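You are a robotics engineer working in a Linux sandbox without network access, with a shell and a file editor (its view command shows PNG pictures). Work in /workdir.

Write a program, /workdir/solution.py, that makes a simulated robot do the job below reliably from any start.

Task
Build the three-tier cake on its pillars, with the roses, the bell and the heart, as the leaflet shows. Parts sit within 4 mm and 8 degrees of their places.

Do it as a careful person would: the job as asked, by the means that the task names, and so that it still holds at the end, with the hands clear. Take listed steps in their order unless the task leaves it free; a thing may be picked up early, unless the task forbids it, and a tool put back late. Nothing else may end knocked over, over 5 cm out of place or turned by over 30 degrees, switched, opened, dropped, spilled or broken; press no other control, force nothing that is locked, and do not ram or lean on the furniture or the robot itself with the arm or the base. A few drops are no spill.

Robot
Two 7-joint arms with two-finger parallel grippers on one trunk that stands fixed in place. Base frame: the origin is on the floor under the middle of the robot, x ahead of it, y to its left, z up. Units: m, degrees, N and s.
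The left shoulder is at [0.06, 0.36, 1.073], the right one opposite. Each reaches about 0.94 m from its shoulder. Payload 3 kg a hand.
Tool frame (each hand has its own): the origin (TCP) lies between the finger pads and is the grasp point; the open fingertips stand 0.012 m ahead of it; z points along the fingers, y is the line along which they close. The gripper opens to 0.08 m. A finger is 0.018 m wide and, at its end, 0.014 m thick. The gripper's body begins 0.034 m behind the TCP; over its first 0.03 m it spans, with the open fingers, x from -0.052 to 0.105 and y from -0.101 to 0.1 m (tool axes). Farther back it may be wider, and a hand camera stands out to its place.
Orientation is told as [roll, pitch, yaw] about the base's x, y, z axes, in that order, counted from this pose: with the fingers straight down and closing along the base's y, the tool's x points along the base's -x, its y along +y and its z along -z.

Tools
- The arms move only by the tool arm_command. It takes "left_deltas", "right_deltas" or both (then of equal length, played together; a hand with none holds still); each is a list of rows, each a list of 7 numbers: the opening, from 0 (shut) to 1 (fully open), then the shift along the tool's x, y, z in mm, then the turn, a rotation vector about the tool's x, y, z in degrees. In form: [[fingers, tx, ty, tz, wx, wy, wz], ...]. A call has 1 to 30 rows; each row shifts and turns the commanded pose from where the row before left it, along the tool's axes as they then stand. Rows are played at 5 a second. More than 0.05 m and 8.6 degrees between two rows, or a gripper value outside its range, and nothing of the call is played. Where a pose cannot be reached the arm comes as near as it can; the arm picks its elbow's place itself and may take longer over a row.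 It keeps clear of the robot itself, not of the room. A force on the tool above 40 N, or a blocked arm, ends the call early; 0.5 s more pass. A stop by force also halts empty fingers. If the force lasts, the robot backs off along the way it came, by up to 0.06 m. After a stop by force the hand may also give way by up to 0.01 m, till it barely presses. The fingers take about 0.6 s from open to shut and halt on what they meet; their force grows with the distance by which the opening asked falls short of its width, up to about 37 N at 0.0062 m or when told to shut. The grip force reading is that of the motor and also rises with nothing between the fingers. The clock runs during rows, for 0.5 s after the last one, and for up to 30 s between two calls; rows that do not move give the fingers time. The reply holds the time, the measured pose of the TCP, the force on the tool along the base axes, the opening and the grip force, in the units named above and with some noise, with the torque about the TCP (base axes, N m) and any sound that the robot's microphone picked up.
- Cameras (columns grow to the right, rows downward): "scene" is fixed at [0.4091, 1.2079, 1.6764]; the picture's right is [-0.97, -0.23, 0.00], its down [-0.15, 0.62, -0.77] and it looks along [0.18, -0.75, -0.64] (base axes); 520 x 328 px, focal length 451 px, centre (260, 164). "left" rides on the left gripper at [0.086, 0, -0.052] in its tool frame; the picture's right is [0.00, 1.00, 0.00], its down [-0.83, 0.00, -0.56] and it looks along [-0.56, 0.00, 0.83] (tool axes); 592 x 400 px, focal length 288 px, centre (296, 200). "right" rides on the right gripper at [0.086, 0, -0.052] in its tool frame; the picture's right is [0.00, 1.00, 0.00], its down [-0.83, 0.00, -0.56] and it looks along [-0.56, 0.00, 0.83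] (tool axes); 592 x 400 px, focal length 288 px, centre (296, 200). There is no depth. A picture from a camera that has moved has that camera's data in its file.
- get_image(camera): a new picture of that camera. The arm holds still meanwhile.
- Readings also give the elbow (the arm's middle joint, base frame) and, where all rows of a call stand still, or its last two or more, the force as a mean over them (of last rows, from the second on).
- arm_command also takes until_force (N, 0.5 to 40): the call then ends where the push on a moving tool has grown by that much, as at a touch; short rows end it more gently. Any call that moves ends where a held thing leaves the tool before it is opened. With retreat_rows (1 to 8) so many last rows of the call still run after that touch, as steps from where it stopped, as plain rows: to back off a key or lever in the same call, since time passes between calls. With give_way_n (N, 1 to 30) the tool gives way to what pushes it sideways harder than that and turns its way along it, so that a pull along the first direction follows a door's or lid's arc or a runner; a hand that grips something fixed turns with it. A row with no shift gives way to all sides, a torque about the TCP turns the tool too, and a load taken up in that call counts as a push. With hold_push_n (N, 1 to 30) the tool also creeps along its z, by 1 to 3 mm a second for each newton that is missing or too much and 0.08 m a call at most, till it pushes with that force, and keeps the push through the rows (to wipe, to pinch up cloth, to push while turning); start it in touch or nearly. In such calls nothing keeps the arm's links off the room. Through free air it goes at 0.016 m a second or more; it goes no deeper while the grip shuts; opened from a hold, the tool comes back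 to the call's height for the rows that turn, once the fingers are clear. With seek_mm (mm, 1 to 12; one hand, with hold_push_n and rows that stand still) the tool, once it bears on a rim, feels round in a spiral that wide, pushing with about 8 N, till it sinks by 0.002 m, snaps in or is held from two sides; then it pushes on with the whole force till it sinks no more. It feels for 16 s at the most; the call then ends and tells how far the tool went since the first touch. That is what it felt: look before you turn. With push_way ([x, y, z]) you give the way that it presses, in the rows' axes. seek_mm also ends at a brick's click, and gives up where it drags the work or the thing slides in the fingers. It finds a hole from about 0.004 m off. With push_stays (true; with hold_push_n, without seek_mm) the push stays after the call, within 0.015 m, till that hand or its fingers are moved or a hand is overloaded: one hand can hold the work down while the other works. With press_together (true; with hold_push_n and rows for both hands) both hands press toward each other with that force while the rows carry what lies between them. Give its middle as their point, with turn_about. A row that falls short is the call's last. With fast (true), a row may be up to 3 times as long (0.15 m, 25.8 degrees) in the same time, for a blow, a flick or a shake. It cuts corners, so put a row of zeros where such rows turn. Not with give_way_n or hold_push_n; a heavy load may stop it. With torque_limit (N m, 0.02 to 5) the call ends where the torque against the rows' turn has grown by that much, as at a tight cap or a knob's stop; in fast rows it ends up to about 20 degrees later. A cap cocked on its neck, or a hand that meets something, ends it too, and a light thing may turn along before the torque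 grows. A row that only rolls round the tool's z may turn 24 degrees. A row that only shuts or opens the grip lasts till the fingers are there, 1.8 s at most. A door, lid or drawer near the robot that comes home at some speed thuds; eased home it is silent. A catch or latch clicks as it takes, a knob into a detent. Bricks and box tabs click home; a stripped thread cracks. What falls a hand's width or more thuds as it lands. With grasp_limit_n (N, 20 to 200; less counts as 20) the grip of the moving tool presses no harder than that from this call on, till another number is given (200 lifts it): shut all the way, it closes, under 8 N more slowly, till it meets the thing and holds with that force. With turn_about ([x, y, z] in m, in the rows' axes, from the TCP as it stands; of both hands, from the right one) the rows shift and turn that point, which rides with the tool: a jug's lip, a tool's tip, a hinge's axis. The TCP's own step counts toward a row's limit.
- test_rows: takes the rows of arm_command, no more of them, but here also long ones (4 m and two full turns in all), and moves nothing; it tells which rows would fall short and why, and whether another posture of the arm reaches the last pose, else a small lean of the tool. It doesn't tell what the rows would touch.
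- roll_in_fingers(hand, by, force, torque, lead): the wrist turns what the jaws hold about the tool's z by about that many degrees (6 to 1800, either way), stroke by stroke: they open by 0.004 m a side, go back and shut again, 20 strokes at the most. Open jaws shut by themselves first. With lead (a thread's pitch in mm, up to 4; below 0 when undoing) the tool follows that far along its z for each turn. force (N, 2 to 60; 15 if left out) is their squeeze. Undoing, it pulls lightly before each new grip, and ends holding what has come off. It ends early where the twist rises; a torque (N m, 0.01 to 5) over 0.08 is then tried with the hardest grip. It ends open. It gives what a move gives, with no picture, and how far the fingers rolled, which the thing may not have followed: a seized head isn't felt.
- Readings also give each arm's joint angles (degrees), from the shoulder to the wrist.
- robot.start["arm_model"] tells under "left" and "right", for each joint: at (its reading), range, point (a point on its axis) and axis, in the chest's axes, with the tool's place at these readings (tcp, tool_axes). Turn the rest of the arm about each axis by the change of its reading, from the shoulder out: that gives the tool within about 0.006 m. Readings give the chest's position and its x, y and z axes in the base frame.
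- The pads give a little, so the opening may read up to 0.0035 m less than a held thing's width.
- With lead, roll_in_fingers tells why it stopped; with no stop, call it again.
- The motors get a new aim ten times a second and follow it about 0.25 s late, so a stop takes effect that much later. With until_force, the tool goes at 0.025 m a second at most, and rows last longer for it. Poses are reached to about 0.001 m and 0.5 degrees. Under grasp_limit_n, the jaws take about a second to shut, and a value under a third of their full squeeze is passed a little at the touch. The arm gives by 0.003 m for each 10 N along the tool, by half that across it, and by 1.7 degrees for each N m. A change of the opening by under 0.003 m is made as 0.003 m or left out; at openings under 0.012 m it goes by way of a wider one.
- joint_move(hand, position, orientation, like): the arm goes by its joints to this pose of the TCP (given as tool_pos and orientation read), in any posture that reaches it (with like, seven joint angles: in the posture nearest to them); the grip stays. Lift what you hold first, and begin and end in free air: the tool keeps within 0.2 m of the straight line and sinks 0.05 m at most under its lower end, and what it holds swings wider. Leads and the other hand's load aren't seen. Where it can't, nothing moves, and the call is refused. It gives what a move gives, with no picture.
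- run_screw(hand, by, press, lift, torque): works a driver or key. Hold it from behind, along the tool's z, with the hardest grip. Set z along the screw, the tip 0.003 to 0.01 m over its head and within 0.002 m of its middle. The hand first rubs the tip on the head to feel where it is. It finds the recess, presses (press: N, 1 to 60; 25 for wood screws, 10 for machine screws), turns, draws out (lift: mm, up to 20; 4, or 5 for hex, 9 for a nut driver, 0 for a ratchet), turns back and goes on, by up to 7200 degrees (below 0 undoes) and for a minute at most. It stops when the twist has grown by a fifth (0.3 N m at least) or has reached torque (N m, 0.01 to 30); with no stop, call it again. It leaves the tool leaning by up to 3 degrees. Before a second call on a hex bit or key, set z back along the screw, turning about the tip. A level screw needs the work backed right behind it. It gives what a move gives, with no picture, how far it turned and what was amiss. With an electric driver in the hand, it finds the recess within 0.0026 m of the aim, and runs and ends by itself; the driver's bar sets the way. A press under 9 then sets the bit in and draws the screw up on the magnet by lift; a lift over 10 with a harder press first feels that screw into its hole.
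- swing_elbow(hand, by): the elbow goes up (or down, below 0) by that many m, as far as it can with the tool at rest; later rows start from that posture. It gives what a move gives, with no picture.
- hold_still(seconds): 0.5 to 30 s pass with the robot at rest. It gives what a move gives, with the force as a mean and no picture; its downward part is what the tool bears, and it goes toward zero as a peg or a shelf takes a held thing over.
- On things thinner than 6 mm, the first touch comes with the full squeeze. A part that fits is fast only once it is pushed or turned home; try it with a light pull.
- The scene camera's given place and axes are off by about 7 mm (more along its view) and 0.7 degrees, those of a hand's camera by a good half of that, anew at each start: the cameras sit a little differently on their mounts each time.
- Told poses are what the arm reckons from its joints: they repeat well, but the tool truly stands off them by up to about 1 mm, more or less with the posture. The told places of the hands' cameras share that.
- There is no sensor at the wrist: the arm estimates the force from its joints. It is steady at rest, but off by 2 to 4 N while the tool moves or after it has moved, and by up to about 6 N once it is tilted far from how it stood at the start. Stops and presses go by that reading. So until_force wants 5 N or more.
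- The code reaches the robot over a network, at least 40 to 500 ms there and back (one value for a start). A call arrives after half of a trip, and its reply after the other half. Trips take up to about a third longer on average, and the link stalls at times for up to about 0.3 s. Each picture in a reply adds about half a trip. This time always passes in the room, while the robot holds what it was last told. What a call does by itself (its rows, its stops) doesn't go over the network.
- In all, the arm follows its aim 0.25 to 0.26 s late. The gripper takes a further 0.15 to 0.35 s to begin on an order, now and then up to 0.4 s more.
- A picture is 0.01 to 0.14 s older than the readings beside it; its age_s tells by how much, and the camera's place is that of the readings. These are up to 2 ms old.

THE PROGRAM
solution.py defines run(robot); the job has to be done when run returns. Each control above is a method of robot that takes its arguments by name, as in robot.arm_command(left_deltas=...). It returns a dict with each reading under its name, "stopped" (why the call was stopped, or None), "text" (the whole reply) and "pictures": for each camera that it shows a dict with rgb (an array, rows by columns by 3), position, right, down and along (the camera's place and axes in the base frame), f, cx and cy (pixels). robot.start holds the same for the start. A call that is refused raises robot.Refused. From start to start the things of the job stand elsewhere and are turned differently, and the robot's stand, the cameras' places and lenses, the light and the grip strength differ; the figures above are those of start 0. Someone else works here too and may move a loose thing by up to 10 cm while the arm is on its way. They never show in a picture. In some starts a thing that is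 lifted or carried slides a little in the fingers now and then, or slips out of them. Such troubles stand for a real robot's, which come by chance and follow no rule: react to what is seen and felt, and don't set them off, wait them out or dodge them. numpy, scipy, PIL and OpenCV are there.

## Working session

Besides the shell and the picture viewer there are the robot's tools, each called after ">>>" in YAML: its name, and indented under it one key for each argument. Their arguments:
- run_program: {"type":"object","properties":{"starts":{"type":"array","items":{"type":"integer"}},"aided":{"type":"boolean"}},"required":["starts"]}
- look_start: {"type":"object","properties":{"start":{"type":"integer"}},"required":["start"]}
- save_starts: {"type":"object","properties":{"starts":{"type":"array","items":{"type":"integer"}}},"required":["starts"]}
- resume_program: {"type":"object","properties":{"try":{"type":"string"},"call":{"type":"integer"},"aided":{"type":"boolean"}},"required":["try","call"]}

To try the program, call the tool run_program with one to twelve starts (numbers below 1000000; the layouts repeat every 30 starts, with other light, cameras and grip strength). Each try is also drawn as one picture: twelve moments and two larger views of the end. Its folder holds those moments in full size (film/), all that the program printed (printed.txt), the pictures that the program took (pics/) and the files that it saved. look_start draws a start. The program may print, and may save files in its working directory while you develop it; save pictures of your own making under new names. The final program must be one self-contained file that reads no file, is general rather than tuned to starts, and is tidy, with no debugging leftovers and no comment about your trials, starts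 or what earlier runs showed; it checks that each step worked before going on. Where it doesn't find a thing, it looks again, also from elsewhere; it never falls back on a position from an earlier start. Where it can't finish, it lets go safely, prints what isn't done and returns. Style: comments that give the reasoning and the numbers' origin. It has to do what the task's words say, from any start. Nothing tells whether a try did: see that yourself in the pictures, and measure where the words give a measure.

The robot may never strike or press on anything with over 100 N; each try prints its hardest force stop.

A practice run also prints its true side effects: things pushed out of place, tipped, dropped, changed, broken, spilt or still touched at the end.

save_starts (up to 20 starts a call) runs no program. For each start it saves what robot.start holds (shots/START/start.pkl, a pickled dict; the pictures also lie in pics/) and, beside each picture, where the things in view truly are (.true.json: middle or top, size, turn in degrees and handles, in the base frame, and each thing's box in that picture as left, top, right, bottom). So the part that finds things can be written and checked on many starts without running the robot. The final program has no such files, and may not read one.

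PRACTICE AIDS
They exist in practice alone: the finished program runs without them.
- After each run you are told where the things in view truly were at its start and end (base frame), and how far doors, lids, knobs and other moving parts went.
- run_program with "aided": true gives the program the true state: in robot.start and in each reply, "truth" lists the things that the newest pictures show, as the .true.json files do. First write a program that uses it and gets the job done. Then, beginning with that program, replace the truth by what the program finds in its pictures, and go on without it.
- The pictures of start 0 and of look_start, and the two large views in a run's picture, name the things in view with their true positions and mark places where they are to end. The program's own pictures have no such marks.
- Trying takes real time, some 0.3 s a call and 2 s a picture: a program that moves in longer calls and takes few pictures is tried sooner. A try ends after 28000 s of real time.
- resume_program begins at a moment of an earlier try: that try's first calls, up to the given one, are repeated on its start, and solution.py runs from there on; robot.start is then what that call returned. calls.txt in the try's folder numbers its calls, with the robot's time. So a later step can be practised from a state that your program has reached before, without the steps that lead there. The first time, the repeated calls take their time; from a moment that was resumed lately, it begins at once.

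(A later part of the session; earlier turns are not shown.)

```bash
cd /workdir; wc -l src/*.py; cat src/a_base.py; cat src/c_move.py
```

```text
  139 src/a_base.py
  235 src/b_see.py
  193 src/c_move.py
  381 src/d_job.py
   56 src/z_dev.py
 1004 total
"""Builds the three-tier pillar cake in the order of the leaflet.

The left hand sets all small parts and its camera does all measuring. A tier is too soft to be
squeezed, so both hands carry it on their open fingers. The foam with the parts and the tray with
the tiers stand partly out of reach: they are drawn nearer first and put back at the end.

Lengths are in m and angles in degrees. The sizes are those of the kit's parts; where the things
stand is found in the pictures.
"""
from collections import namedtuple
from itertools import combinations

import cv2
import numpy as np
from scipy.ndimage import map_coordinates
from scipy.optimize import least_squares
from scipy.spatial.transform import Rotation

UP = np.array([0.0, 0.0, 1.0])

# ---- The robot, from its description ----
FINGERS_DOWN = np.diag([-1.0, 1.0, -1.0])    # the tool's axes at orientation [0, 0, 0]
CAMERA_AT = np.array([0.086, 0.0, -0.052])   # a hand's camera, in the tool's frame
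FULL_OPENING = 0.08
SHOULDER = {'left': np.array([0.06, 0.36]), 'right': np.array([0.06, -0.36])}
UPRIGHT_REACH = 0.775                        # from a shoulder with the fingers down, 25 mm to spare
RIGHT_PARK = np.array([0.35, -0.45, 1.1])    # out of the left hand's way
RIGHT_READY = np.array([0.4, -0.1, 1.05])    # in free air before the table
OVERHANG_MARGIN = 0.06                       # a slab's middle stays this far behind the table's edge

# ---- The kit ----
SMALL, LARGE, PINK, YELLOW = range(4)        # marks in a picture: 6 mm hole, 11 mm hole, roses


def hole_pattern(pillar, rose, colour, middle):
    """Rows of (x, y, mark) on a tier's top: the holes, far ones first, and the roses in them."""
    holes = [(x * pillar, y * pillar, LARGE) for x in (1, -1) for y in (1, -1)]
    holes += [(x * rose, y * rose, SMALL) for x, y in ((1, 0), (0, 1), (0, -1), (-1, 0))]
    return np.array(holes + [(*hole[:2], colour) for hole in holes[4:]] + [(0, 0, SMALL)] * middle)


BOTTOM_HOLES = hole_pattern(0.036, 0.072, PINK, True)
MIDDLE_HOLES = hole_pattern(0.0235, 0.0475, YELLOW, False)
BOTTOM_HEIGHT = 0.0665                       # from the table to the icing on top
BOARD_RADIUS = 0.12                          # the board under the bottom tier

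# An upper tier: its height from feet to top, its plate's radius, where it stands on the tray, how
# far its feet stand over the tier below, and the opening of the fingers that carry it.
Tier = namedtuple('Tier', 'name height plate on_tray storey opening')
MIDDLE = Tier('middle tier', 0.0525, 0.078, (-0.0532, 0.0408), 0.035, 0.08)
TOP = Tier('top tier', 0.0485, 0.053, (0.0815, -0.0595), 0.0305, 0.07)
FEET = 0.007                                 # sockets under a plate, which take the pillars' pegs
PEG = 0.0055
RISER = 0.028                                # a tier's feet over the table while it is on the tray
TRAY_HALF = np.array([0.1496, 0.1345])
TRAY_RIM = 0.012

FOAM_HALF = np.array([0.15, 0.12])
FOAM_HEIGHT = 0.02
FOAM_DEPTH = 0.016                           # of a stem in the foam
COLUMNS = (0.093, 0.031, -0.031, -0.093)

# A small part: its places in the foam, the hole that it takes, its width in the fingers, and,
# measured up from its tip, where it is gripped, where its top is and how deep it goes into a tier.
Part = namedtuple('Part', 'name slots hole width grip top depth')
LARGE_ROSE = Part('large rose', [(-0.116, y) for y in COLUMNS], SMALL, 0.030, 0.035, 0.043, 0.0225)
SMALL_ROSE = Part('small rose', [(-0.0587, y) for y in COLUMNS], SMALL, 0.022, 0.034, 0.040, 0.022)
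BELL = Part('bell', [(-0.0007, 0.062)], SMALL, 0.0245, 0.032, 0.049, 0.0225)
HEART = Part('heart', [(-0.0007, -0.062)], SMALL, 0.005, 0.054, 0.073, 0.022)
SHORT_PILLAR = Part('short pillar', [(0.0572, y) for y in COLUMNS], LARGE, 0.017, 0.058, 0.072, 0.036)
LONG_PILLAR = Part('long pillar', [(0.1173, y) for y in COLUMNS], LARGE, 0.020, 0.074, 0.091, 0.0505)
PARTS = (LARGE_ROSE, SMALL_ROSE, BELL, HEART, SHORT_PILLAR, LONG_PILLAR)
SLOTS = np.array([(*slot, part.hole) for part in PARTS for slot in part.slots])
# Each slot shows either as a hole or, in the roses' rows, as a rose.
FOAM_MARKS = np.vstack([SLOTS, [(*slot, PINK) for slot in LARGE_ROSE.slots],
                        [(*slot, YELLOW) for slot in SMALL_ROSE.slots]])
ROSE_MIDDLE = {PINK: 0.0335, YELLOW: 0.031}  # the middle of a rose's head over its tip


class Trouble(Exception):
    """A step did not work."""


# ---------------------------------------------------------------- geometry

def spin(axis, angle):
    return Rotation.from_euler(axis, angle, degrees=True).as_matrix()


def heading(angle):
    return spin('z', angle)[:, 0]


def upright(yaw, lean=0.0):
    """Tool axes with the fingers down, leaning forward (away from the camera) by `lean`."""
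    return spin('z', yaw) @ FINGERS_DOWN @ spin('y', -lean)


def slanted(towards, pitch):
    """Tool axes with the camera on top and the fingers pointing `pitch` below level."""
    return upright(towards + 180, pitch - 90)


def wrapped(angle, period=360.0):
    return (angle + period / 2) % period - period / 2


def flat(vector):
    """A vector's level length."""
    return float(np.hypot(vector[0], vector[1]))


def at_height(point, z):
    return np.array([point[0], point[1], z])


class Place:
    """A level frame; calling it turns an offset in that frame into a point in the base frame."""

    def __init__(self, at, yaw):
        self.at, self.yaw = np.array(at, float), float(yaw)

    def __call__(self, x=0.0, y=0.0, z=0.0):
        return self.at + spin('z', self.yaw) @ [x, y, z]

    def points(self, offsets):
        return self.at + np.asarray(offsets)[:, :2] @ spin('z', self.yaw)[:, :2].T

    def local(self, point):
        return spin('z', -self.yaw) @ (point - self.at)

    def towards(self, other, share):
        return Place(self.at + share * (other.at - self.at), self.yaw + share * (other.yaw - self.yaw))

    def gap(self, half, centre):
        """The distance from a rectangle of these half sizes, lying here, to a point."""
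        return flat(np.maximum(np.abs(self.local(centre)[:2]) - half, 0))


# ---------------------------------------------------------------- moving

class Hand:
    """One arm. A pose is (point, axes); every move is reckoned from the measured pose, so that
    the same move made again takes out what the joints' friction left over."""

    def __init__(self, robot, name):
        self.robot, self.name = robot, name
        self.opening = FULL_OPENING
        self.read(robot.start)
        self.first_posture = robot.start[f'{name}_joint angles']

    def read(self, reply):
        self.at = np.array(reply[f'{self.name}_tool_pos'])
        self.axes = Rotation.from_euler('xyz', reply[f'{self.name}_orientation'], degrees=True) \
            .as_matrix() @ FINGERS_DOWN
        self.width = reply[f'{self.name}_width']
        self.force = np.array(reply[f'{self.name}_force'])

    def yaw(self):
        """The turn about the vertical, within the wrist's range of about -210 to 150."""
        return wrapped(np.degrees(np.arctan2(-self.axes[0, 1], self.axes[1, 1])) + 30) - 30

    def rows(self, poses, step, turn=8.0):
        """Rows through the poses, each at most `step` long and turning by at most `turn`."""
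        at, axes, rows = self.at, self.axes, []
        for point, goal in poses:
            rotation = Rotation.from_matrix(axes.T @ goal).as_rotvec(degrees=True)
            count = int(np.ceil(max(np.linalg.norm(point - at) / step, np.linalg.norm(rotation) / turn, 1)))
            for _ in range(count):
                shift = axes.T @ (point - at) * 1000 / count
                rows.append([float(v) for v in (self.opening / FULL_OPENING, *shift, *rotation / count)])
                axes = axes @ Rotation.from_rotvec(rotation / count, degrees=True).as_matrix()
            at = point
        return rows

    def play(self, rows, **options):
        """Returns why the rows were stopped, or None."""
        for first in range(0, len(rows), 30):
            reply = self.robot.arm_command(**{f'{self.name}_deltas': rows[first:first + 30]}, **options)
            self.read(reply)
            if reply['stopped']:
                return reply['stopped']
        return None

    def is_at(self, pose, slack=0.006):
        turn = Rotation.from_matrix(self.axes.T @ pose[1]).magnitude()
        return np.linalg.norm(self.at - pose[0]) < slack and turn < np.radians(4)

    def move(self, *poses, step=0.04):
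        stopped = self.play(self.rows(poses, step))
        if stopped or not self.is_at(poses[-1]):
            raise Trouble(f'the {self.name} hand did not get to {poses[-1][0].round(3)} ({stopped})')

    def shift(self, offset, step=0.04):
        self.move((self.at + offset, self.axes), step=step)

    def settle(self, pose):
        for _ in range(3):
            if self.is_at(pose, 0.0004):
                return
            self.move(pose)

    def feel(self, pose, step, force=6):
        """Moves to the pose unless something is in the way; says whether it got there.

        The force is only estimated from the joints, so a stop counts once it comes again on the spot.
        """
        for _ in range(4):
            before = self.at
            if not self.play(self.rows([pose], step), until_force=force):
                break
            if np.linalg.norm(self.at - before) < 0.0015 or np.linalg.norm(self.force) > 1.5 * force:
                break
        return self.is_at(pose, 0.0015)

    def grip(self, opening, **options):
        self.opening = min(opening, FULL_OPENING)
        self.play([[self.opening / FULL_OPENING, 0, 0, 0, 0, 0, 0]], **options)

    def swing(self, pose, posture):
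        """Goes to the pose by the joints, into the posture nearest to the one given."""
        orientation = Rotation.from_matrix(pose[1] @ FINGERS_DOWN).as_euler('xyz', degrees=True)
        self.read(self.robot.joint_move(hand=self.name, position=pose[0].tolist(),
                                        orientation=orientation.tolist(), like=list(posture)))
        if not self.is_at(pose):
            raise Trouble(f'the {self.name} arm did not swing to {pose[0].round(3)}')


def reach(point):
    return flat(point[:2] - SHOULDER['left'])


def within_reach(point):
    """The point, drawn in to where the left hand can still point straight down."""
    return at_height(SHOULDER['left'] + (point[:2] - SHOULDER['left']) * min(1, UPRIGHT_REACH / reach(point)),
                     point[2])


def lean_for(*points):
    """Each degree of lean draws the wrist, 0.21 m behind the fingers, in by 3.7 mm."""
    return float(np.clip((max(map(reach, points)) - UPRIGHT_REACH) / 0.0037, 0, 18))


class Cradle:
    """The open fingers of both hands under a tier's plate: four slopes that its rim rests on.

    The hands point down by 40 degrees; any flatter, and their bodies would strike the tray.
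    """
    PITCH = 40
    UNDER = 0.008    # how far each fingertip reaches in under the rim

    def __init__(self, hands, tier, turns):
        self.hands, self.tier, self.turns = hands, tier, turns
        # The fingertip's upper corner, 12 mm ahead of the TCP and 9 mm beside it, seen from the side.
        ahead, _, above = spin('y', self.PITCH) @ [0.012, 0, 0.009]
        self.out = np.sqrt(tier.plate ** 2 - (tier.opening / 2) ** 2) + ahead - self.UNDER
        self.height = FEET - above - self.UNDER * np.tan(np.radians(self.PITCH))

    def poses(self, feet, back=0.0):
        """Both hands' poses when the tier's feet are at that place, or drawn back from there."""
        poses = []
        for turn in self.turns:
            axes = slanted(feet.yaw + turn, self.PITCH)
            poses.append((feet(z=self.height) - self.out * heading(feet.yaw + turn) - back * axes[:, 2], axes))
        return poses

    def follow(self, steps):
        """Plays one row for each pair of poses."""
        left, right = (hand.rows([pair[i] for pair in steps], 1, 180) for i, hand in enumerate(self.hands))
        for first in range(0, len(steps), 30):
            reply = self.hands[0].robot.arm_command(left_deltas=left[first:first + 30],
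                                                    right_deltas=right[first:first + 30])
            for hand in self.hands:
                hand.read(reply)
            if reply['stopped']:
                break
        if not all(hand.is_at(pose) for hand, pose in zip(self.hands, steps[-1])):
            raise Trouble(f'the hands did not follow with the {self.tier.name} ({reply["stopped"]})')

    def carry(self, start, goal, step):
        """From one place to another, gathering and losing speed softly."""
        count = int(np.ceil(np.pi / 2 * np.linalg.norm(goal.at - start.at) / step)) + 1
        shares = (1 - np.cos(np.linspace(0, np.pi, count + 1)[1:])) / 2
        self.follow([self.poses(start.towards(goal, share)) for share in shares])
        return goal

    def slide(self, feet, start, end, step):
        """Along the fingers, from being drawn back by `start` to being drawn back by `end`."""
        count = int(np.ceil(abs(end - start) / step))
        self.follow([self.poses(feet, back) for back in np.linspace(start, end, count + 1)[1:]])


def plan_foam_drag(foam, cake, edge):
    """Which front rose to draw the foam by, and where to, so that the farthest pillar is nearest.

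    A slab that is drawn by one point trails like a cart, with its axle about 0.14 m behind.
    """
    def plane(point):
        return complex(point[0], point[1])

    shifts = (np.arange(-0.25, 0.05, 0.004)[:, None] + 1j * np.arange(-0.1, 0.2, 0.004)).ravel()
    room = min(0.015, foam.gap(FOAM_HALF, cake) - BOARD_RADIUS - 0.001)
    best = (np.inf, None, None)
    for slot in LARGE_ROSE.slots:
        start, arm = plane(foam(*slot)), -plane(slot) / abs(plane(slot))
        axle, allowed = start + 0.14 * arm * np.exp(1j * np.radians(foam.yaw)), True
        for share in np.linspace(0.05, 1, 20):
            grip = start + share * shifts
            axle = grip + 0.14 * (axle - grip) / abs(axle - grip)
            turn = (axle - grip) / 0.14 / arm
            centre = grip - turn * plane(slot)
            board = (plane(cake) - centre) / turn
            gap = np.hypot(*np.maximum(abs(np.array([board.real, board.imag])) - FOAM_HALF[:, None], 0))
            allowed &= (gap - BOARD_RADIUS > room) & (centre.real > edge + OVERHANG_MARGIN)
        far = abs(centre + turn * plane(LONG_PILLAR.slots[-1]) - plane(SHOULDER['left']))
        # The less it has to turn, the less the guess about the axle matters.
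        cost = np.where(allowed, np.maximum(far, UPRIGHT_REACH + 0.025) + 0.1 * abs(np.angle(turn) - np.radians(foam.yaw))
                        + 0.05 * abs(shifts), np.inf)
        if cost.min() < best[0]:
            best = (cost.min(), slot, shifts[cost.argmin()])
    if best[1] is None:
        raise Trouble('there is no room to draw the foam nearer')
    return best[1], np.array([best[2].real, best[2].imag, 0])


def clear_of_cake(tray, cake):
    """The tray's place, shifted to the left until it is 10 mm from the cake's board."""
    while tray.gap(TRAY_HALF, cake) < BOARD_RADIUS + 0.01:
        tray = Place(tray.at + [0, 0.001, 0], tray.yaw)
    return tray
```

```bash
cd /workdir; cat src/d_job.py; cat src/z_dev.py; cat build.py
```

```text
# ---------------------------------------------------------------- the job

class Job:
    def __init__(self, robot):
        self.robot = robot
        self.left, self.right = Hand(robot, 'left'), Hand(robot, 'right')
        self.mount = np.zeros(7)
        self.table = 0.74        # a usual height to begin the search with; survey() measures it
        self.edge = None
        self.cake = None         # the top of the highest tier that is in its place
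        self.holes = BOTTOM_HOLES
        self.foam = self.foam_home = None
        self.tray = self.tray_home = None
        self.hanging = 0.012     # how far the fingers, or the part in them, reach below the TCP

    # ---- looking ----

    def look(self):
        return View(self.robot.get_image(camera='left')['pictures']['left'], self.mount)

    def travel(self, point, axes):
        """Takes the left hand there over everything on the table."""
        left = self.left
        tallest = self.cake.at[2] + LONG_PILLAR.top - LONG_PILLAR.depth if self.cake else 0
        height = max(tallest + 0.02 + self.hanging, point[2])
        poses = [(at_height(left.at, height), left.axes)] if left.at[2] < height - 0.005 else []
        yaw = wrapped(np.degrees(np.arctan2(-axes[0, 1], axes[1, 1])) + 30) - 30
        if abs(yaw - left.yaw()) > 150:    # the short way round might lead past the wrist's stop
            poses.append((at_height((left.at + point) / 2, height), upright((yaw + left.yaw()) / 2)))
        if point[2] < height:
            poses.append((at_height(point, height), axes))
        left.move(*poses, (point, axes))

    def locate(self, name, near, offset, find):
        """Finds a thing from `offset` in its own frame; failing that, from higher up and aside."""
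        detours = [(-0.06, 0, 0.1), (-0.08, 0.15, 0.14), (-0.08, -0.15, 0.14), (-0.16, 0, 0.14)]
        detour = None
        for _ in range(9):
            point = near(*offset) + (detour or 0.0)
            self.travel(within_reach(at_height(point, min(point[2], 1.15))), upright(wrapped(near.yaw, 180)))
            place = find(self.look(), near)
            if place is None:
                if not detours:
                    break
                detour = detours.pop(0)
            elif detour is None and flat(place.at - near.at) < 0.03:
                return place
            else:
                near, detour = place, None
        raise Trouble(f'the {name} was not found')

    def locate_tier(self, name, near, pattern):
        def find(view, near):
            match = match_tier(view, pattern, near, 0.3, 5)
            return match and match.place
        return self.locate(name, near, (0, 0, 0.12), find)

    def check_cake(self):
        """Finds the cake again. Roses tell its place less exactly than the bare holes did before."""
        def find(view, near):
            match = match_tier(view, self.holes, near, 0.3, 4, roses=True)
            return match and match.place
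        cake = self.locate('cake', self.cake, (0, 0, 0.14), find)
        print('cake',((cake.at-self.cake.at)*1000).round(1),round(cake.yaw-self.cake.yaw,1))
        if flat(cake.at - self.cake.at) > 0.0025 or abs(cake.yaw - self.cake.yaw) > 2.5:
            self.cake = cake

    def locate_foam(self):
        def find(view, near):
            match = match_foam(view, near, 0.3)
            return match and match.place
        self.foam = self.locate('foam', self.foam, (-0.06, 0, 0.15), find)

    def locate_tray(self):
        self.tray = self.locate('tray', self.tray, (-0.1, 0, 0.27),
                                lambda view, near: find_tray(view, near, 0.11, 30))

    def survey(self):
        """Finds the bottom tier, and uses its holes to learn how the left camera really sits."""
        self.right.move((RIGHT_PARK, upright(0)))
        guess = Place(at_height(self.left.at + [0.1, 0, 0], self.table + BOTTOM_HEIGHT), 0)
        self.cake = self.locate_tier('bottom tier', guess, BOTTOM_HOLES)
        for _ in range(3):
            sightings = []
            # Turns about two different axes tell the camera's shift from its tilt.
            for yaw, lean, distance in ((0, -8, 0.1), (70, 0, 0.11), (50, 28, 0.1), (0, 30, 0.15),
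                                        (-50, 28, 0.1), (-80, 0, 0.11), (0, 0, 0.17)):
                axes = upright(yaw, lean)
                self.left.move((self.cake.at - distance * axes[:, 2], axes))
                view = self.look()
                match = match_tier(view, BOTTOM_HOLES, self.cake, 0.2, 5)
                if match:
                    sightings.append((view, match))
            if len(sightings) >= 5:
                mount, cake, error = calibrate(sightings, self.cake)
                if error < 1.5:
                    break
            self.cake = self.locate_tier('bottom tier', self.cake, BOTTOM_HOLES)
        else:
            raise Trouble('the camera could not be calibrated')
        self.mount, self.cake, self.table = mount, cake, cake.at[2] - BOTTOM_HEIGHT

        for ahead in (0.2, 0.3, 0.4):
            spot = at_height(cake.at - [ahead + 0.05, 0, 0], self.table)
            self.travel(spot + [0.03, 0, 0.2], upright(0, -30))
            self.edge = find_table_edge(self.look(), spot)
            if self.edge:
                break
        else:
            raise Trouble("the table's edge was not found")

        # The foam and the tray are looked for on either side of the cake.
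        self.foam = Place(at_height(cake.at - [0, 0.3, 0], self.table + FOAM_HEIGHT), 0)
        self.locate_foam()
        self.foam_home = self.foam

    # ---- the foam ----

    def draw_foam_near(self):
        """Draws the foam by a front rose until the left hand reaches all that stands in it."""
        left = self.left
        for _ in range(3):
            self.locate_foam()
            if reach(self.foam(*LONG_PILLAR.slots[-1])) < UPRIGHT_REACH + 0.06:
                return
            slot, shift = plan_foam_drag(self.foam, self.cake.at, self.edge)
            if self.grasp(LARGE_ROSE, slot, 0, lean_for(self.foam(*slot))):
                left.shift(shift, step=0.008)
                self.foam = Place(self.foam.at + shift, self.foam.yaw)
            self.let_go(LARGE_ROSE)
        raise Trouble('the foam could not be drawn near enough')

    def put_foam_back(self):
        """Pushes the foam home with both open fingers, which keeps it from turning."""
        left = self.left
        for _ in range(3):
            self.locate_foam()
            if flat(self.foam.at - self.foam_home.at) < 0.035 and abs(self.foam.yaw - self.foam_home.yaw) < 20:
                return
            # It stops 15 mm short, as the leaflet stands right behind its old place.
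            start, goal = self.foam, Place(self.foam_home(-0.015), self.foam_home.yaw)
            behind = (-FOAM_HALF[0] - 0.009, 0, -0.001)    # fingertips 7 mm over the table
            left.opening = FULL_OPENING
            self.travel(start(*behind) - 0.015 * heading(start.yaw) + 0.03 * UP, upright(start.yaw))
            if left.feel((left.at - 0.03 * UP, left.axes), 0.005):
                way = [start.towards(goal, share) for share in np.linspace(0, 1, 8)]
                left.move(*[(place(*behind), upright(place.yaw)) for place in way], step=0.008)
                left.shift(-0.01 * heading(goal.yaw))
                self.foam = goal
        raise Trouble('the foam is not back in its place')

    # ---- the small parts ----

    def grasp(self, part, slot, turn, lean):
        """Shuts the fingers on the part in the foam; says whether they hold it."""
        left = self.left
        pose = (self.foam(*slot, part.grip - FOAM_DEPTH), upright(self.foam.yaw + turn, lean))
        over = (pose[0] + UP * (part.top - part.grip + 0.02), pose[1])
        left.opening = part.width + 0.018
        height = self.foam.at[2] + LONG_PILLAR.top - FOAM_DEPTH + 0.035
        left.move((at_height(left.at, height), pose[1]), (at_height(pose[0], height), pose[1]), over)
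        left.settle(over)
        self.look()
        if not left.feel(pose, 0.005):
            return False
        left.settle(pose)
        left.grip(0, grasp_limit_n=20)    # the gentlest grip there is
        return abs(left.width - part.width) < 0.004

    def let_go(self, part):
        """Opens just enough to clear the part, but not its neighbours, and rises off it."""
        self.left.grip(part.width + 0.008)
        self.hanging = 0.012
        self.left.shift(UP * (part.top - part.grip + 0.03), step=0.015)

    def insert(self, part, hole, turn, lean):
        left = self.left
        axes = upright(self.cake.yaw + turn, lean)
        self.travel(self.cake(*hole, part.grip + 0.01), axes)
        left.settle((self.cake(*hole, part.grip + 0.01), axes))
        view = self.look()
        holes = find_holes(view, self.cake(*hole), 0.012)
        mouth = holes[0, :3] if len(holes) else self.cake(*hole)
        left.settle((mouth + UP * (part.grip + 0.003), axes))
        if left.feel((mouth + UP * (part.grip - 0.006), axes), 0.001, 5):
            # The last bit is left to its weight, and the fingertips stay 3 mm over the icing.
            left.feel((mouth + UP * max(part.grip - part.depth + 0.002, 0.015), axes), 0.004)
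        else:
            print('missed', part.name, hole)
        self.let_go(part)
        self.look()

    def set_part(self, part, slot, hole, pick_turn=0, place_turn=0):
        self.locate_foam()
        lean = lean_for(self.foam(*slot), self.cake(*hole))
        if not self.grasp(part, slot, pick_turn, lean):
            raise Trouble(f'no {part.name}')
        self.look()
        self.hanging = part.grip
        self.left.shift(UP * (FOAM_DEPTH + 0.014), step=0.006)
        self.look()
        self.insert(part, hole, place_turn, lean)

    def set_roses(self, part):
        for slot, hole in zip(part.slots, self.holes[4:8, :2]):
            self.set_part(part, slot, hole)

    def set_long_pillars(self):
        # Far holes first, so the camera never hangs over a pillar; and the pillar nearest to the
        # cake first, as the hand's body reaches over the cake while taking it.
        for slot, hole in zip(LONG_PILLAR.slots, self.holes[:4, :2]):
            self.set_part(LONG_PILLAR, slot, hole)

    def set_short_pillars(self):
        # Only along its diagonal is there room for the fingers between the small roses. At the
        # foam, 45 degrees keep the hand's body away from the middle tier.
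        for slot, hole in zip(SHORT_PILLAR.slots, self.holes[:4, :2]):
            self.set_part(SHORT_PILLAR, slot, hole, 45, -45 * np.sign(hole[0] * hole[1]))

    # ---- the tray ----

    def move_tray(self, goal, beside_middle):
        """Pinches the tray's front wall and slides it to `goal`, keeping clear of the cake."""
        def pinch(tray, lift=0.0):
            # While the middle tier is there, the wall is free only near its right end, and the
            # hand leans to lift its camera over the cake. Fingertips are 6 mm down the wall.
            axes = slanted(tray.yaw - 90, 65) if beside_middle else upright(tray.yaw - 90)
            return tray(0.0013 - TRAY_HALF[0], -0.1045 * beside_middle, 0.0065 + lift), axes

        left = self.left
        for _ in range(3):
            left.opening = 0.026
            self.travel(*pinch(self.tray, 0.025))
            if left.feel(pinch(self.tray), 0.005):
                left.grip(0, grasp_limit_n=200)
                if 0.001 < left.width < 0.006:
                    way = [clear_of_cake(self.tray.towards(goal, share), self.cake.at)
                           for share in np.linspace(0, 1, 17)[1:]]
                    left.move(*map(pinch, way), step=0.012)
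                    self.tray = way[-1]
                left.grip(0.026)
            left.shift(0.03 * UP)
            self.locate_tray()
            if flat(self.tray.at - goal.at) < 0.015 and abs(self.tray.yaw - goal.yaw) < 5:
                return
        raise Trouble('the tray could not be moved')

    def bring_tray(self, yaw, beside_middle):
        """Brings the tray as near to the right arm as the table's edge and the cake allow."""
        if self.tray is None:
            self.tray = Place(at_height(self.cake.at + [0, 0.32, 0], self.table + TRAY_RIM), 0)
        self.locate_tray()
        self.tray_home = self.tray_home or self.tray
        spot = Place([self.edge + OVERHANG_MARGIN, self.cake.at[1], self.tray.at[2]], yaw)
        self.move_tray(clear_of_cake(spot, self.cake.at), beside_middle)

    def put_tray_back(self):
        self.locate_tray()
        self.move_tray(self.tray_home, False)

    # ---- the upper tiers ----

    def sight_tier(self, tier, feet):
        """Where the left camera sees the feet of a tier that is expected at `feet`, and its tilt."""
        view, top = self.look(), Place(feet(z=tier.height), feet.yaw)
        if tier is MIDDLE:
            match = match_tier(view, MIDDLE_HOLES, top, 0.08, 4)
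            if match:
                top, axis = tier_in_space(view, match)
                return Place(top.at - tier.height * axis, top.yaw), np.degrees(np.arccos(axis[2]))
        else:
            holes = find_holes(view, top.at, 0.025)
            if len(holes) == 1:
                # Its one hole gives the distance by its size.
                hole = view.at + (holes[0, :3] - view.at) * 0.003 / holes[0, 4]
                return Place(hole - tier.height * UP, feet.yaw), 0.0
        raise Trouble(f'the {tier.name} is not where it should be')

    def locate_on_tray(self, tier):
        near = Place(at_height(self.tray(*tier.on_tray), self.table + RISER + tier.height), self.tray.yaw)
        if tier is MIDDLE:
            top = self.locate_tier(tier.name, near, MIDDLE_HOLES)
        else:
            top = self.locate_top(near)
        return Place(top(z=-tier.height), top.yaw)

    def locate_top(self, near):
        def find(view, near):
            holes = find_holes(view, near.at, 0.04)
            return Place(holes[0, :3], near.yaw) if len(holes) == 1 else None
        return self.locate(TOP.name, near, (0.02, 0, 0.07), find)

    def set_tier(self, tier, turns, postures):
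        hands = self.left, self.right
        cradle = Cradle(hands, tier, turns)
        self.check_cake()
        feet = self.locate_on_tray(tier)
        seat = Place(self.cake(z=tier.storey), self.cake.yaw)

        def raised(place, by):
            return Place(place(z=by), place.yaw)

        staging = cradle.poses(raised(feet, 0.08), 0.08)
        self.left.opening = self.right.opening = tier.opening
        self.travel(at_height(staging[0][0], 1.0), upright(feet.yaw + turns[0] + 180))
        self.left.swing(staging[0], postures[0])
        self.right.move((RIGHT_READY, upright(0)))
        self.right.swing(staging[1], postures[1])
        cradle.follow([cradle.poses(raised(feet, by), 0.08) for by in np.linspace(0.06, -0.003, 4)])
        cradle.slide(raised(feet, -0.003), 0.08, 0.025, 0.015)
        seen, _ = self.sight_tier(tier, feet)
        feet = Place(at_height(seen.at, feet.at[2]), seen.yaw)
        cradle.slide(raised(feet, -0.003), 0.025, 0, 0.005)
        self.sight_tier(tier, feet)
        here = cradle.carry(raised(feet, -0.003), raised(feet, 0.012), 0.002)
        self.sight_tier(tier, here)
        high = raised(seat, PEG + 0.03)
        here = cradle.carry(here, Place(at_height(here.at, high.at[2]), here.yaw), 0.015)
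        here = cradle.carry(here, high, 0.015)
        here = cradle.carry(here, raised(seat, PEG + 0.003), 0.006)
        for _ in range(3):
            seen, _ = self.sight_tier(tier, here)
            if flat(seen.at - seat.at) < 0.0006 and abs(seen.yaw - seat.yaw) < 0.7:
                break
            here = cradle.carry(here, Place(here.at + at_height(seat.at - seen.at, 0),
                                            here.yaw + seat.yaw - seen.yaw), 0.002)
        low = Place(at_height(here.at, seat.at[2] - 0.003), here.yaw)
        here = cradle.carry(here, low, 0.002)
        cradle.carry(here, here, 0.002)
        seen, tilt = self.sight_tier(tier, seat)
        print(tier.name, (seen.at - seat.at).round(4), round(tilt, 1))
        cradle.slide(here, 0, 0.03, 0.005)
        self.sight_tier(tier, seat)
        cradle.slide(here, 0.03, 0.15, 0.02)
        self.right.shift(0.05 * UP)
        self.right.swing((RIGHT_READY, upright(0)), self.right.first_posture)
        self.right.move((RIGHT_PARK, upright(0)))
        self.left.shift(0.05 * UP)
        self.left.swing((within_reach(self.left.at), upright(60)), self.left.first_posture)
        self.cake = Place(seen(z=tier.height), seen.yaw)

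    def set_middle_tier(self):
        self.bring_tray(35, True)
        self.set_tier(MIDDLE, (-98, 42), ([-41, 30, 9, 134, 72, 48, 22], [29, 80, 40, 66, -60, 9, -180]))
        self.holes = MIDDLE_HOLES
        self.cake = self.locate_tier(MIDDLE.name, self.cake, self.holes)

    def set_top_tier(self):
        turn = min(65, 66 - self.cake.yaw)
        self.bring_tray(15 - turn, False)
        self.set_tier(TOP, (turn - 145, turn), ([-12, 49, -5, 94, 40, 80, 25], [55, 76, -2, 51, -72, 18, -91]))
        self.cake = self.locate_top(self.cake)

    def steps(self):
        return [
            ('finding the bottom tier', self.survey),
            ('drawing the foam nearer', self.draw_foam_near),
            ('the bell', lambda: self.set_part(BELL, BELL.slots[0], (0, 0))),
            ('the large roses', lambda: self.set_roses(LARGE_ROSE)),
            ('the long pillars', self.set_long_pillars),
            ('the middle tier', self.set_middle_tier),
            ('the small roses', lambda: self.set_roses(SMALL_ROSE)),
            ('the short pillars', self.set_short_pillars),
            ('the top tier', self.set_top_tier),
            ('the heart', lambda: self.set_part(HEART, HEART.slots[0], (0, 0), 90, 90)),
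            ('putting the tray back', self.put_tray_back),
            ('putting the foam back', self.put_foam_back),
        ]


def run(robot):
    job = Job(robot)
    steps = job.steps()
    for index, (name, step) in enumerate(steps):
        try:
            step()
        except (Trouble, robot.Refused) as trouble:
            print(f'Stopped: {trouble}. Not done: ' + ', '.join(name for name, _ in steps[index:]))
            return
    job.travel(np.array([0.45, 0.3, 1.1]), upright(0))
    print('The cake is built.')


# ======== development hooks ========
import pickle as _pk, sys as _sys, traceback as _tb
_run = run
class _Spy:
    def __init__(s, robot):
        s._r = robot; s.start = robot.start; s.Refused = robot.Refused; s.log = []; s.n = 0; s.job = None
    def __getattr__(s, name):
        f = getattr(s._r, name)
        def call(**kw):
            s.n += 1
            fr = _sys._getframe(1); st = []
            while fr and fr.f_code.co_name != 'run':
                if fr.f_code.co_name not in ('<lambda>', 'play', 'call'): st.append(f'{fr.f_code.co_name}')
                fr = fr.f_back
            rep = f(**kw); j = s.job
            e = {k: v for k, v in rep.items() if k != 'pictures'}
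            e.update(n=s.n, call=name, stack=st, kw=kw, pics={c: {k: v for k, v in p.items() if k != 'rgb'} for c, p in rep.get('pictures', {}).items()})
            if j:
                e['state'] = {k: ((v.at, v.yaw) if isinstance(v, Place) else v) for k, v in vars(j).items() if isinstance(v, (Place, float, np.ndarray, str, int))}
                e['hand'] = (j.left.at, j.left.axes, j.left.width)
                fr = _sys._getframe(1); e['loc'] = {}
                while fr and fr.f_code.co_name != 'run':
                    for k in ('part', 'slot', 'hole', 'tier', 'lean'):
                        if k in fr.f_locals and k not in e['loc']:
                            v = fr.f_locals[k]; e['loc'][k] = v.name if hasattr(v, 'name') else v
                    fr = fr.f_back
            s.log.append(e)
            if rep.get('stopped'): print(' ', s.n, st[1:3], e.get('loc', {}).get('part', ''), rep['stopped'][:70], np.round(rep.get('left_force', 0)))
            return rep
        return call
_init = Job.__init__
def _newinit(s, robot):
    _init(s, robot); robot.job = s
Job.__init__ = _newinit
_steps = Job.steps
def _newsteps(s):
    steps = _steps(s)
    if _RESUME:
        for k, v in _RESUME[1].items(): setattr(s, k, Place(*v) if isinstance(v, tuple) else v)
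        s.holes = BOTTOM_HOLES if s.holes[0, 0] > 0.03 else MIDDLE_HOLES
        s.left.opening = min(s.left.width, 0.08); s.left.first_posture = [6, 7, 5, 120, 0, 53, 11]; s.right.first_posture = [6, -20, 7, 137, 3, 62, 11]
        steps = steps[_RESUME[0]:]
    def wrap(name, f):
        def g():
            s.step = name
            f()
        return name, g
    return [wrap(*x) for x in steps[:_LAST]]
Job.steps = _newsteps
def run(robot):
    spy = _Spy(robot)
    try: _run(spy)
    except Exception: print(_tb.format_exc()[-900:])
    _pk.dump(spy.log, open('log.pkl', 'wb')); print('calls', spy.n)
"""build.py [final | last=N | resume=DIR:stepindex]"""
import sys,pickle,numpy as np
a=dict(x.split('=') if '=' in x else (x,1) for x in sys.argv[1:])
s=''.join(open(f'src/{n}.py').read() for n in ('a_base','b_see','c_move','d_job'))
open('core.py','w').write(s)
if 'final' not in a:
    res=None
    if 'resume' in a:
        d,k=a['resume'].split(':'); k=int(k); log=pickle.load(open(f'runs/{d}/log.pkl','rb'))
        names=list(dict.fromkeys(e['state']['step'] for e in log))
        i=[e['state']['step'] for e in log].index(names[k]); res=(k+int(a.get('off',0)),log[i]['state']); print('resume at call',log[i]['n']-1,names[k])
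    s+=f"\nfrom numpy import array\n_RESUME={res!r}\n_LAST={a.get('last')}\n"+open('src/z_dev.py').read()
open('solution.py','w').write(s); compile(s,'s','exec')
```

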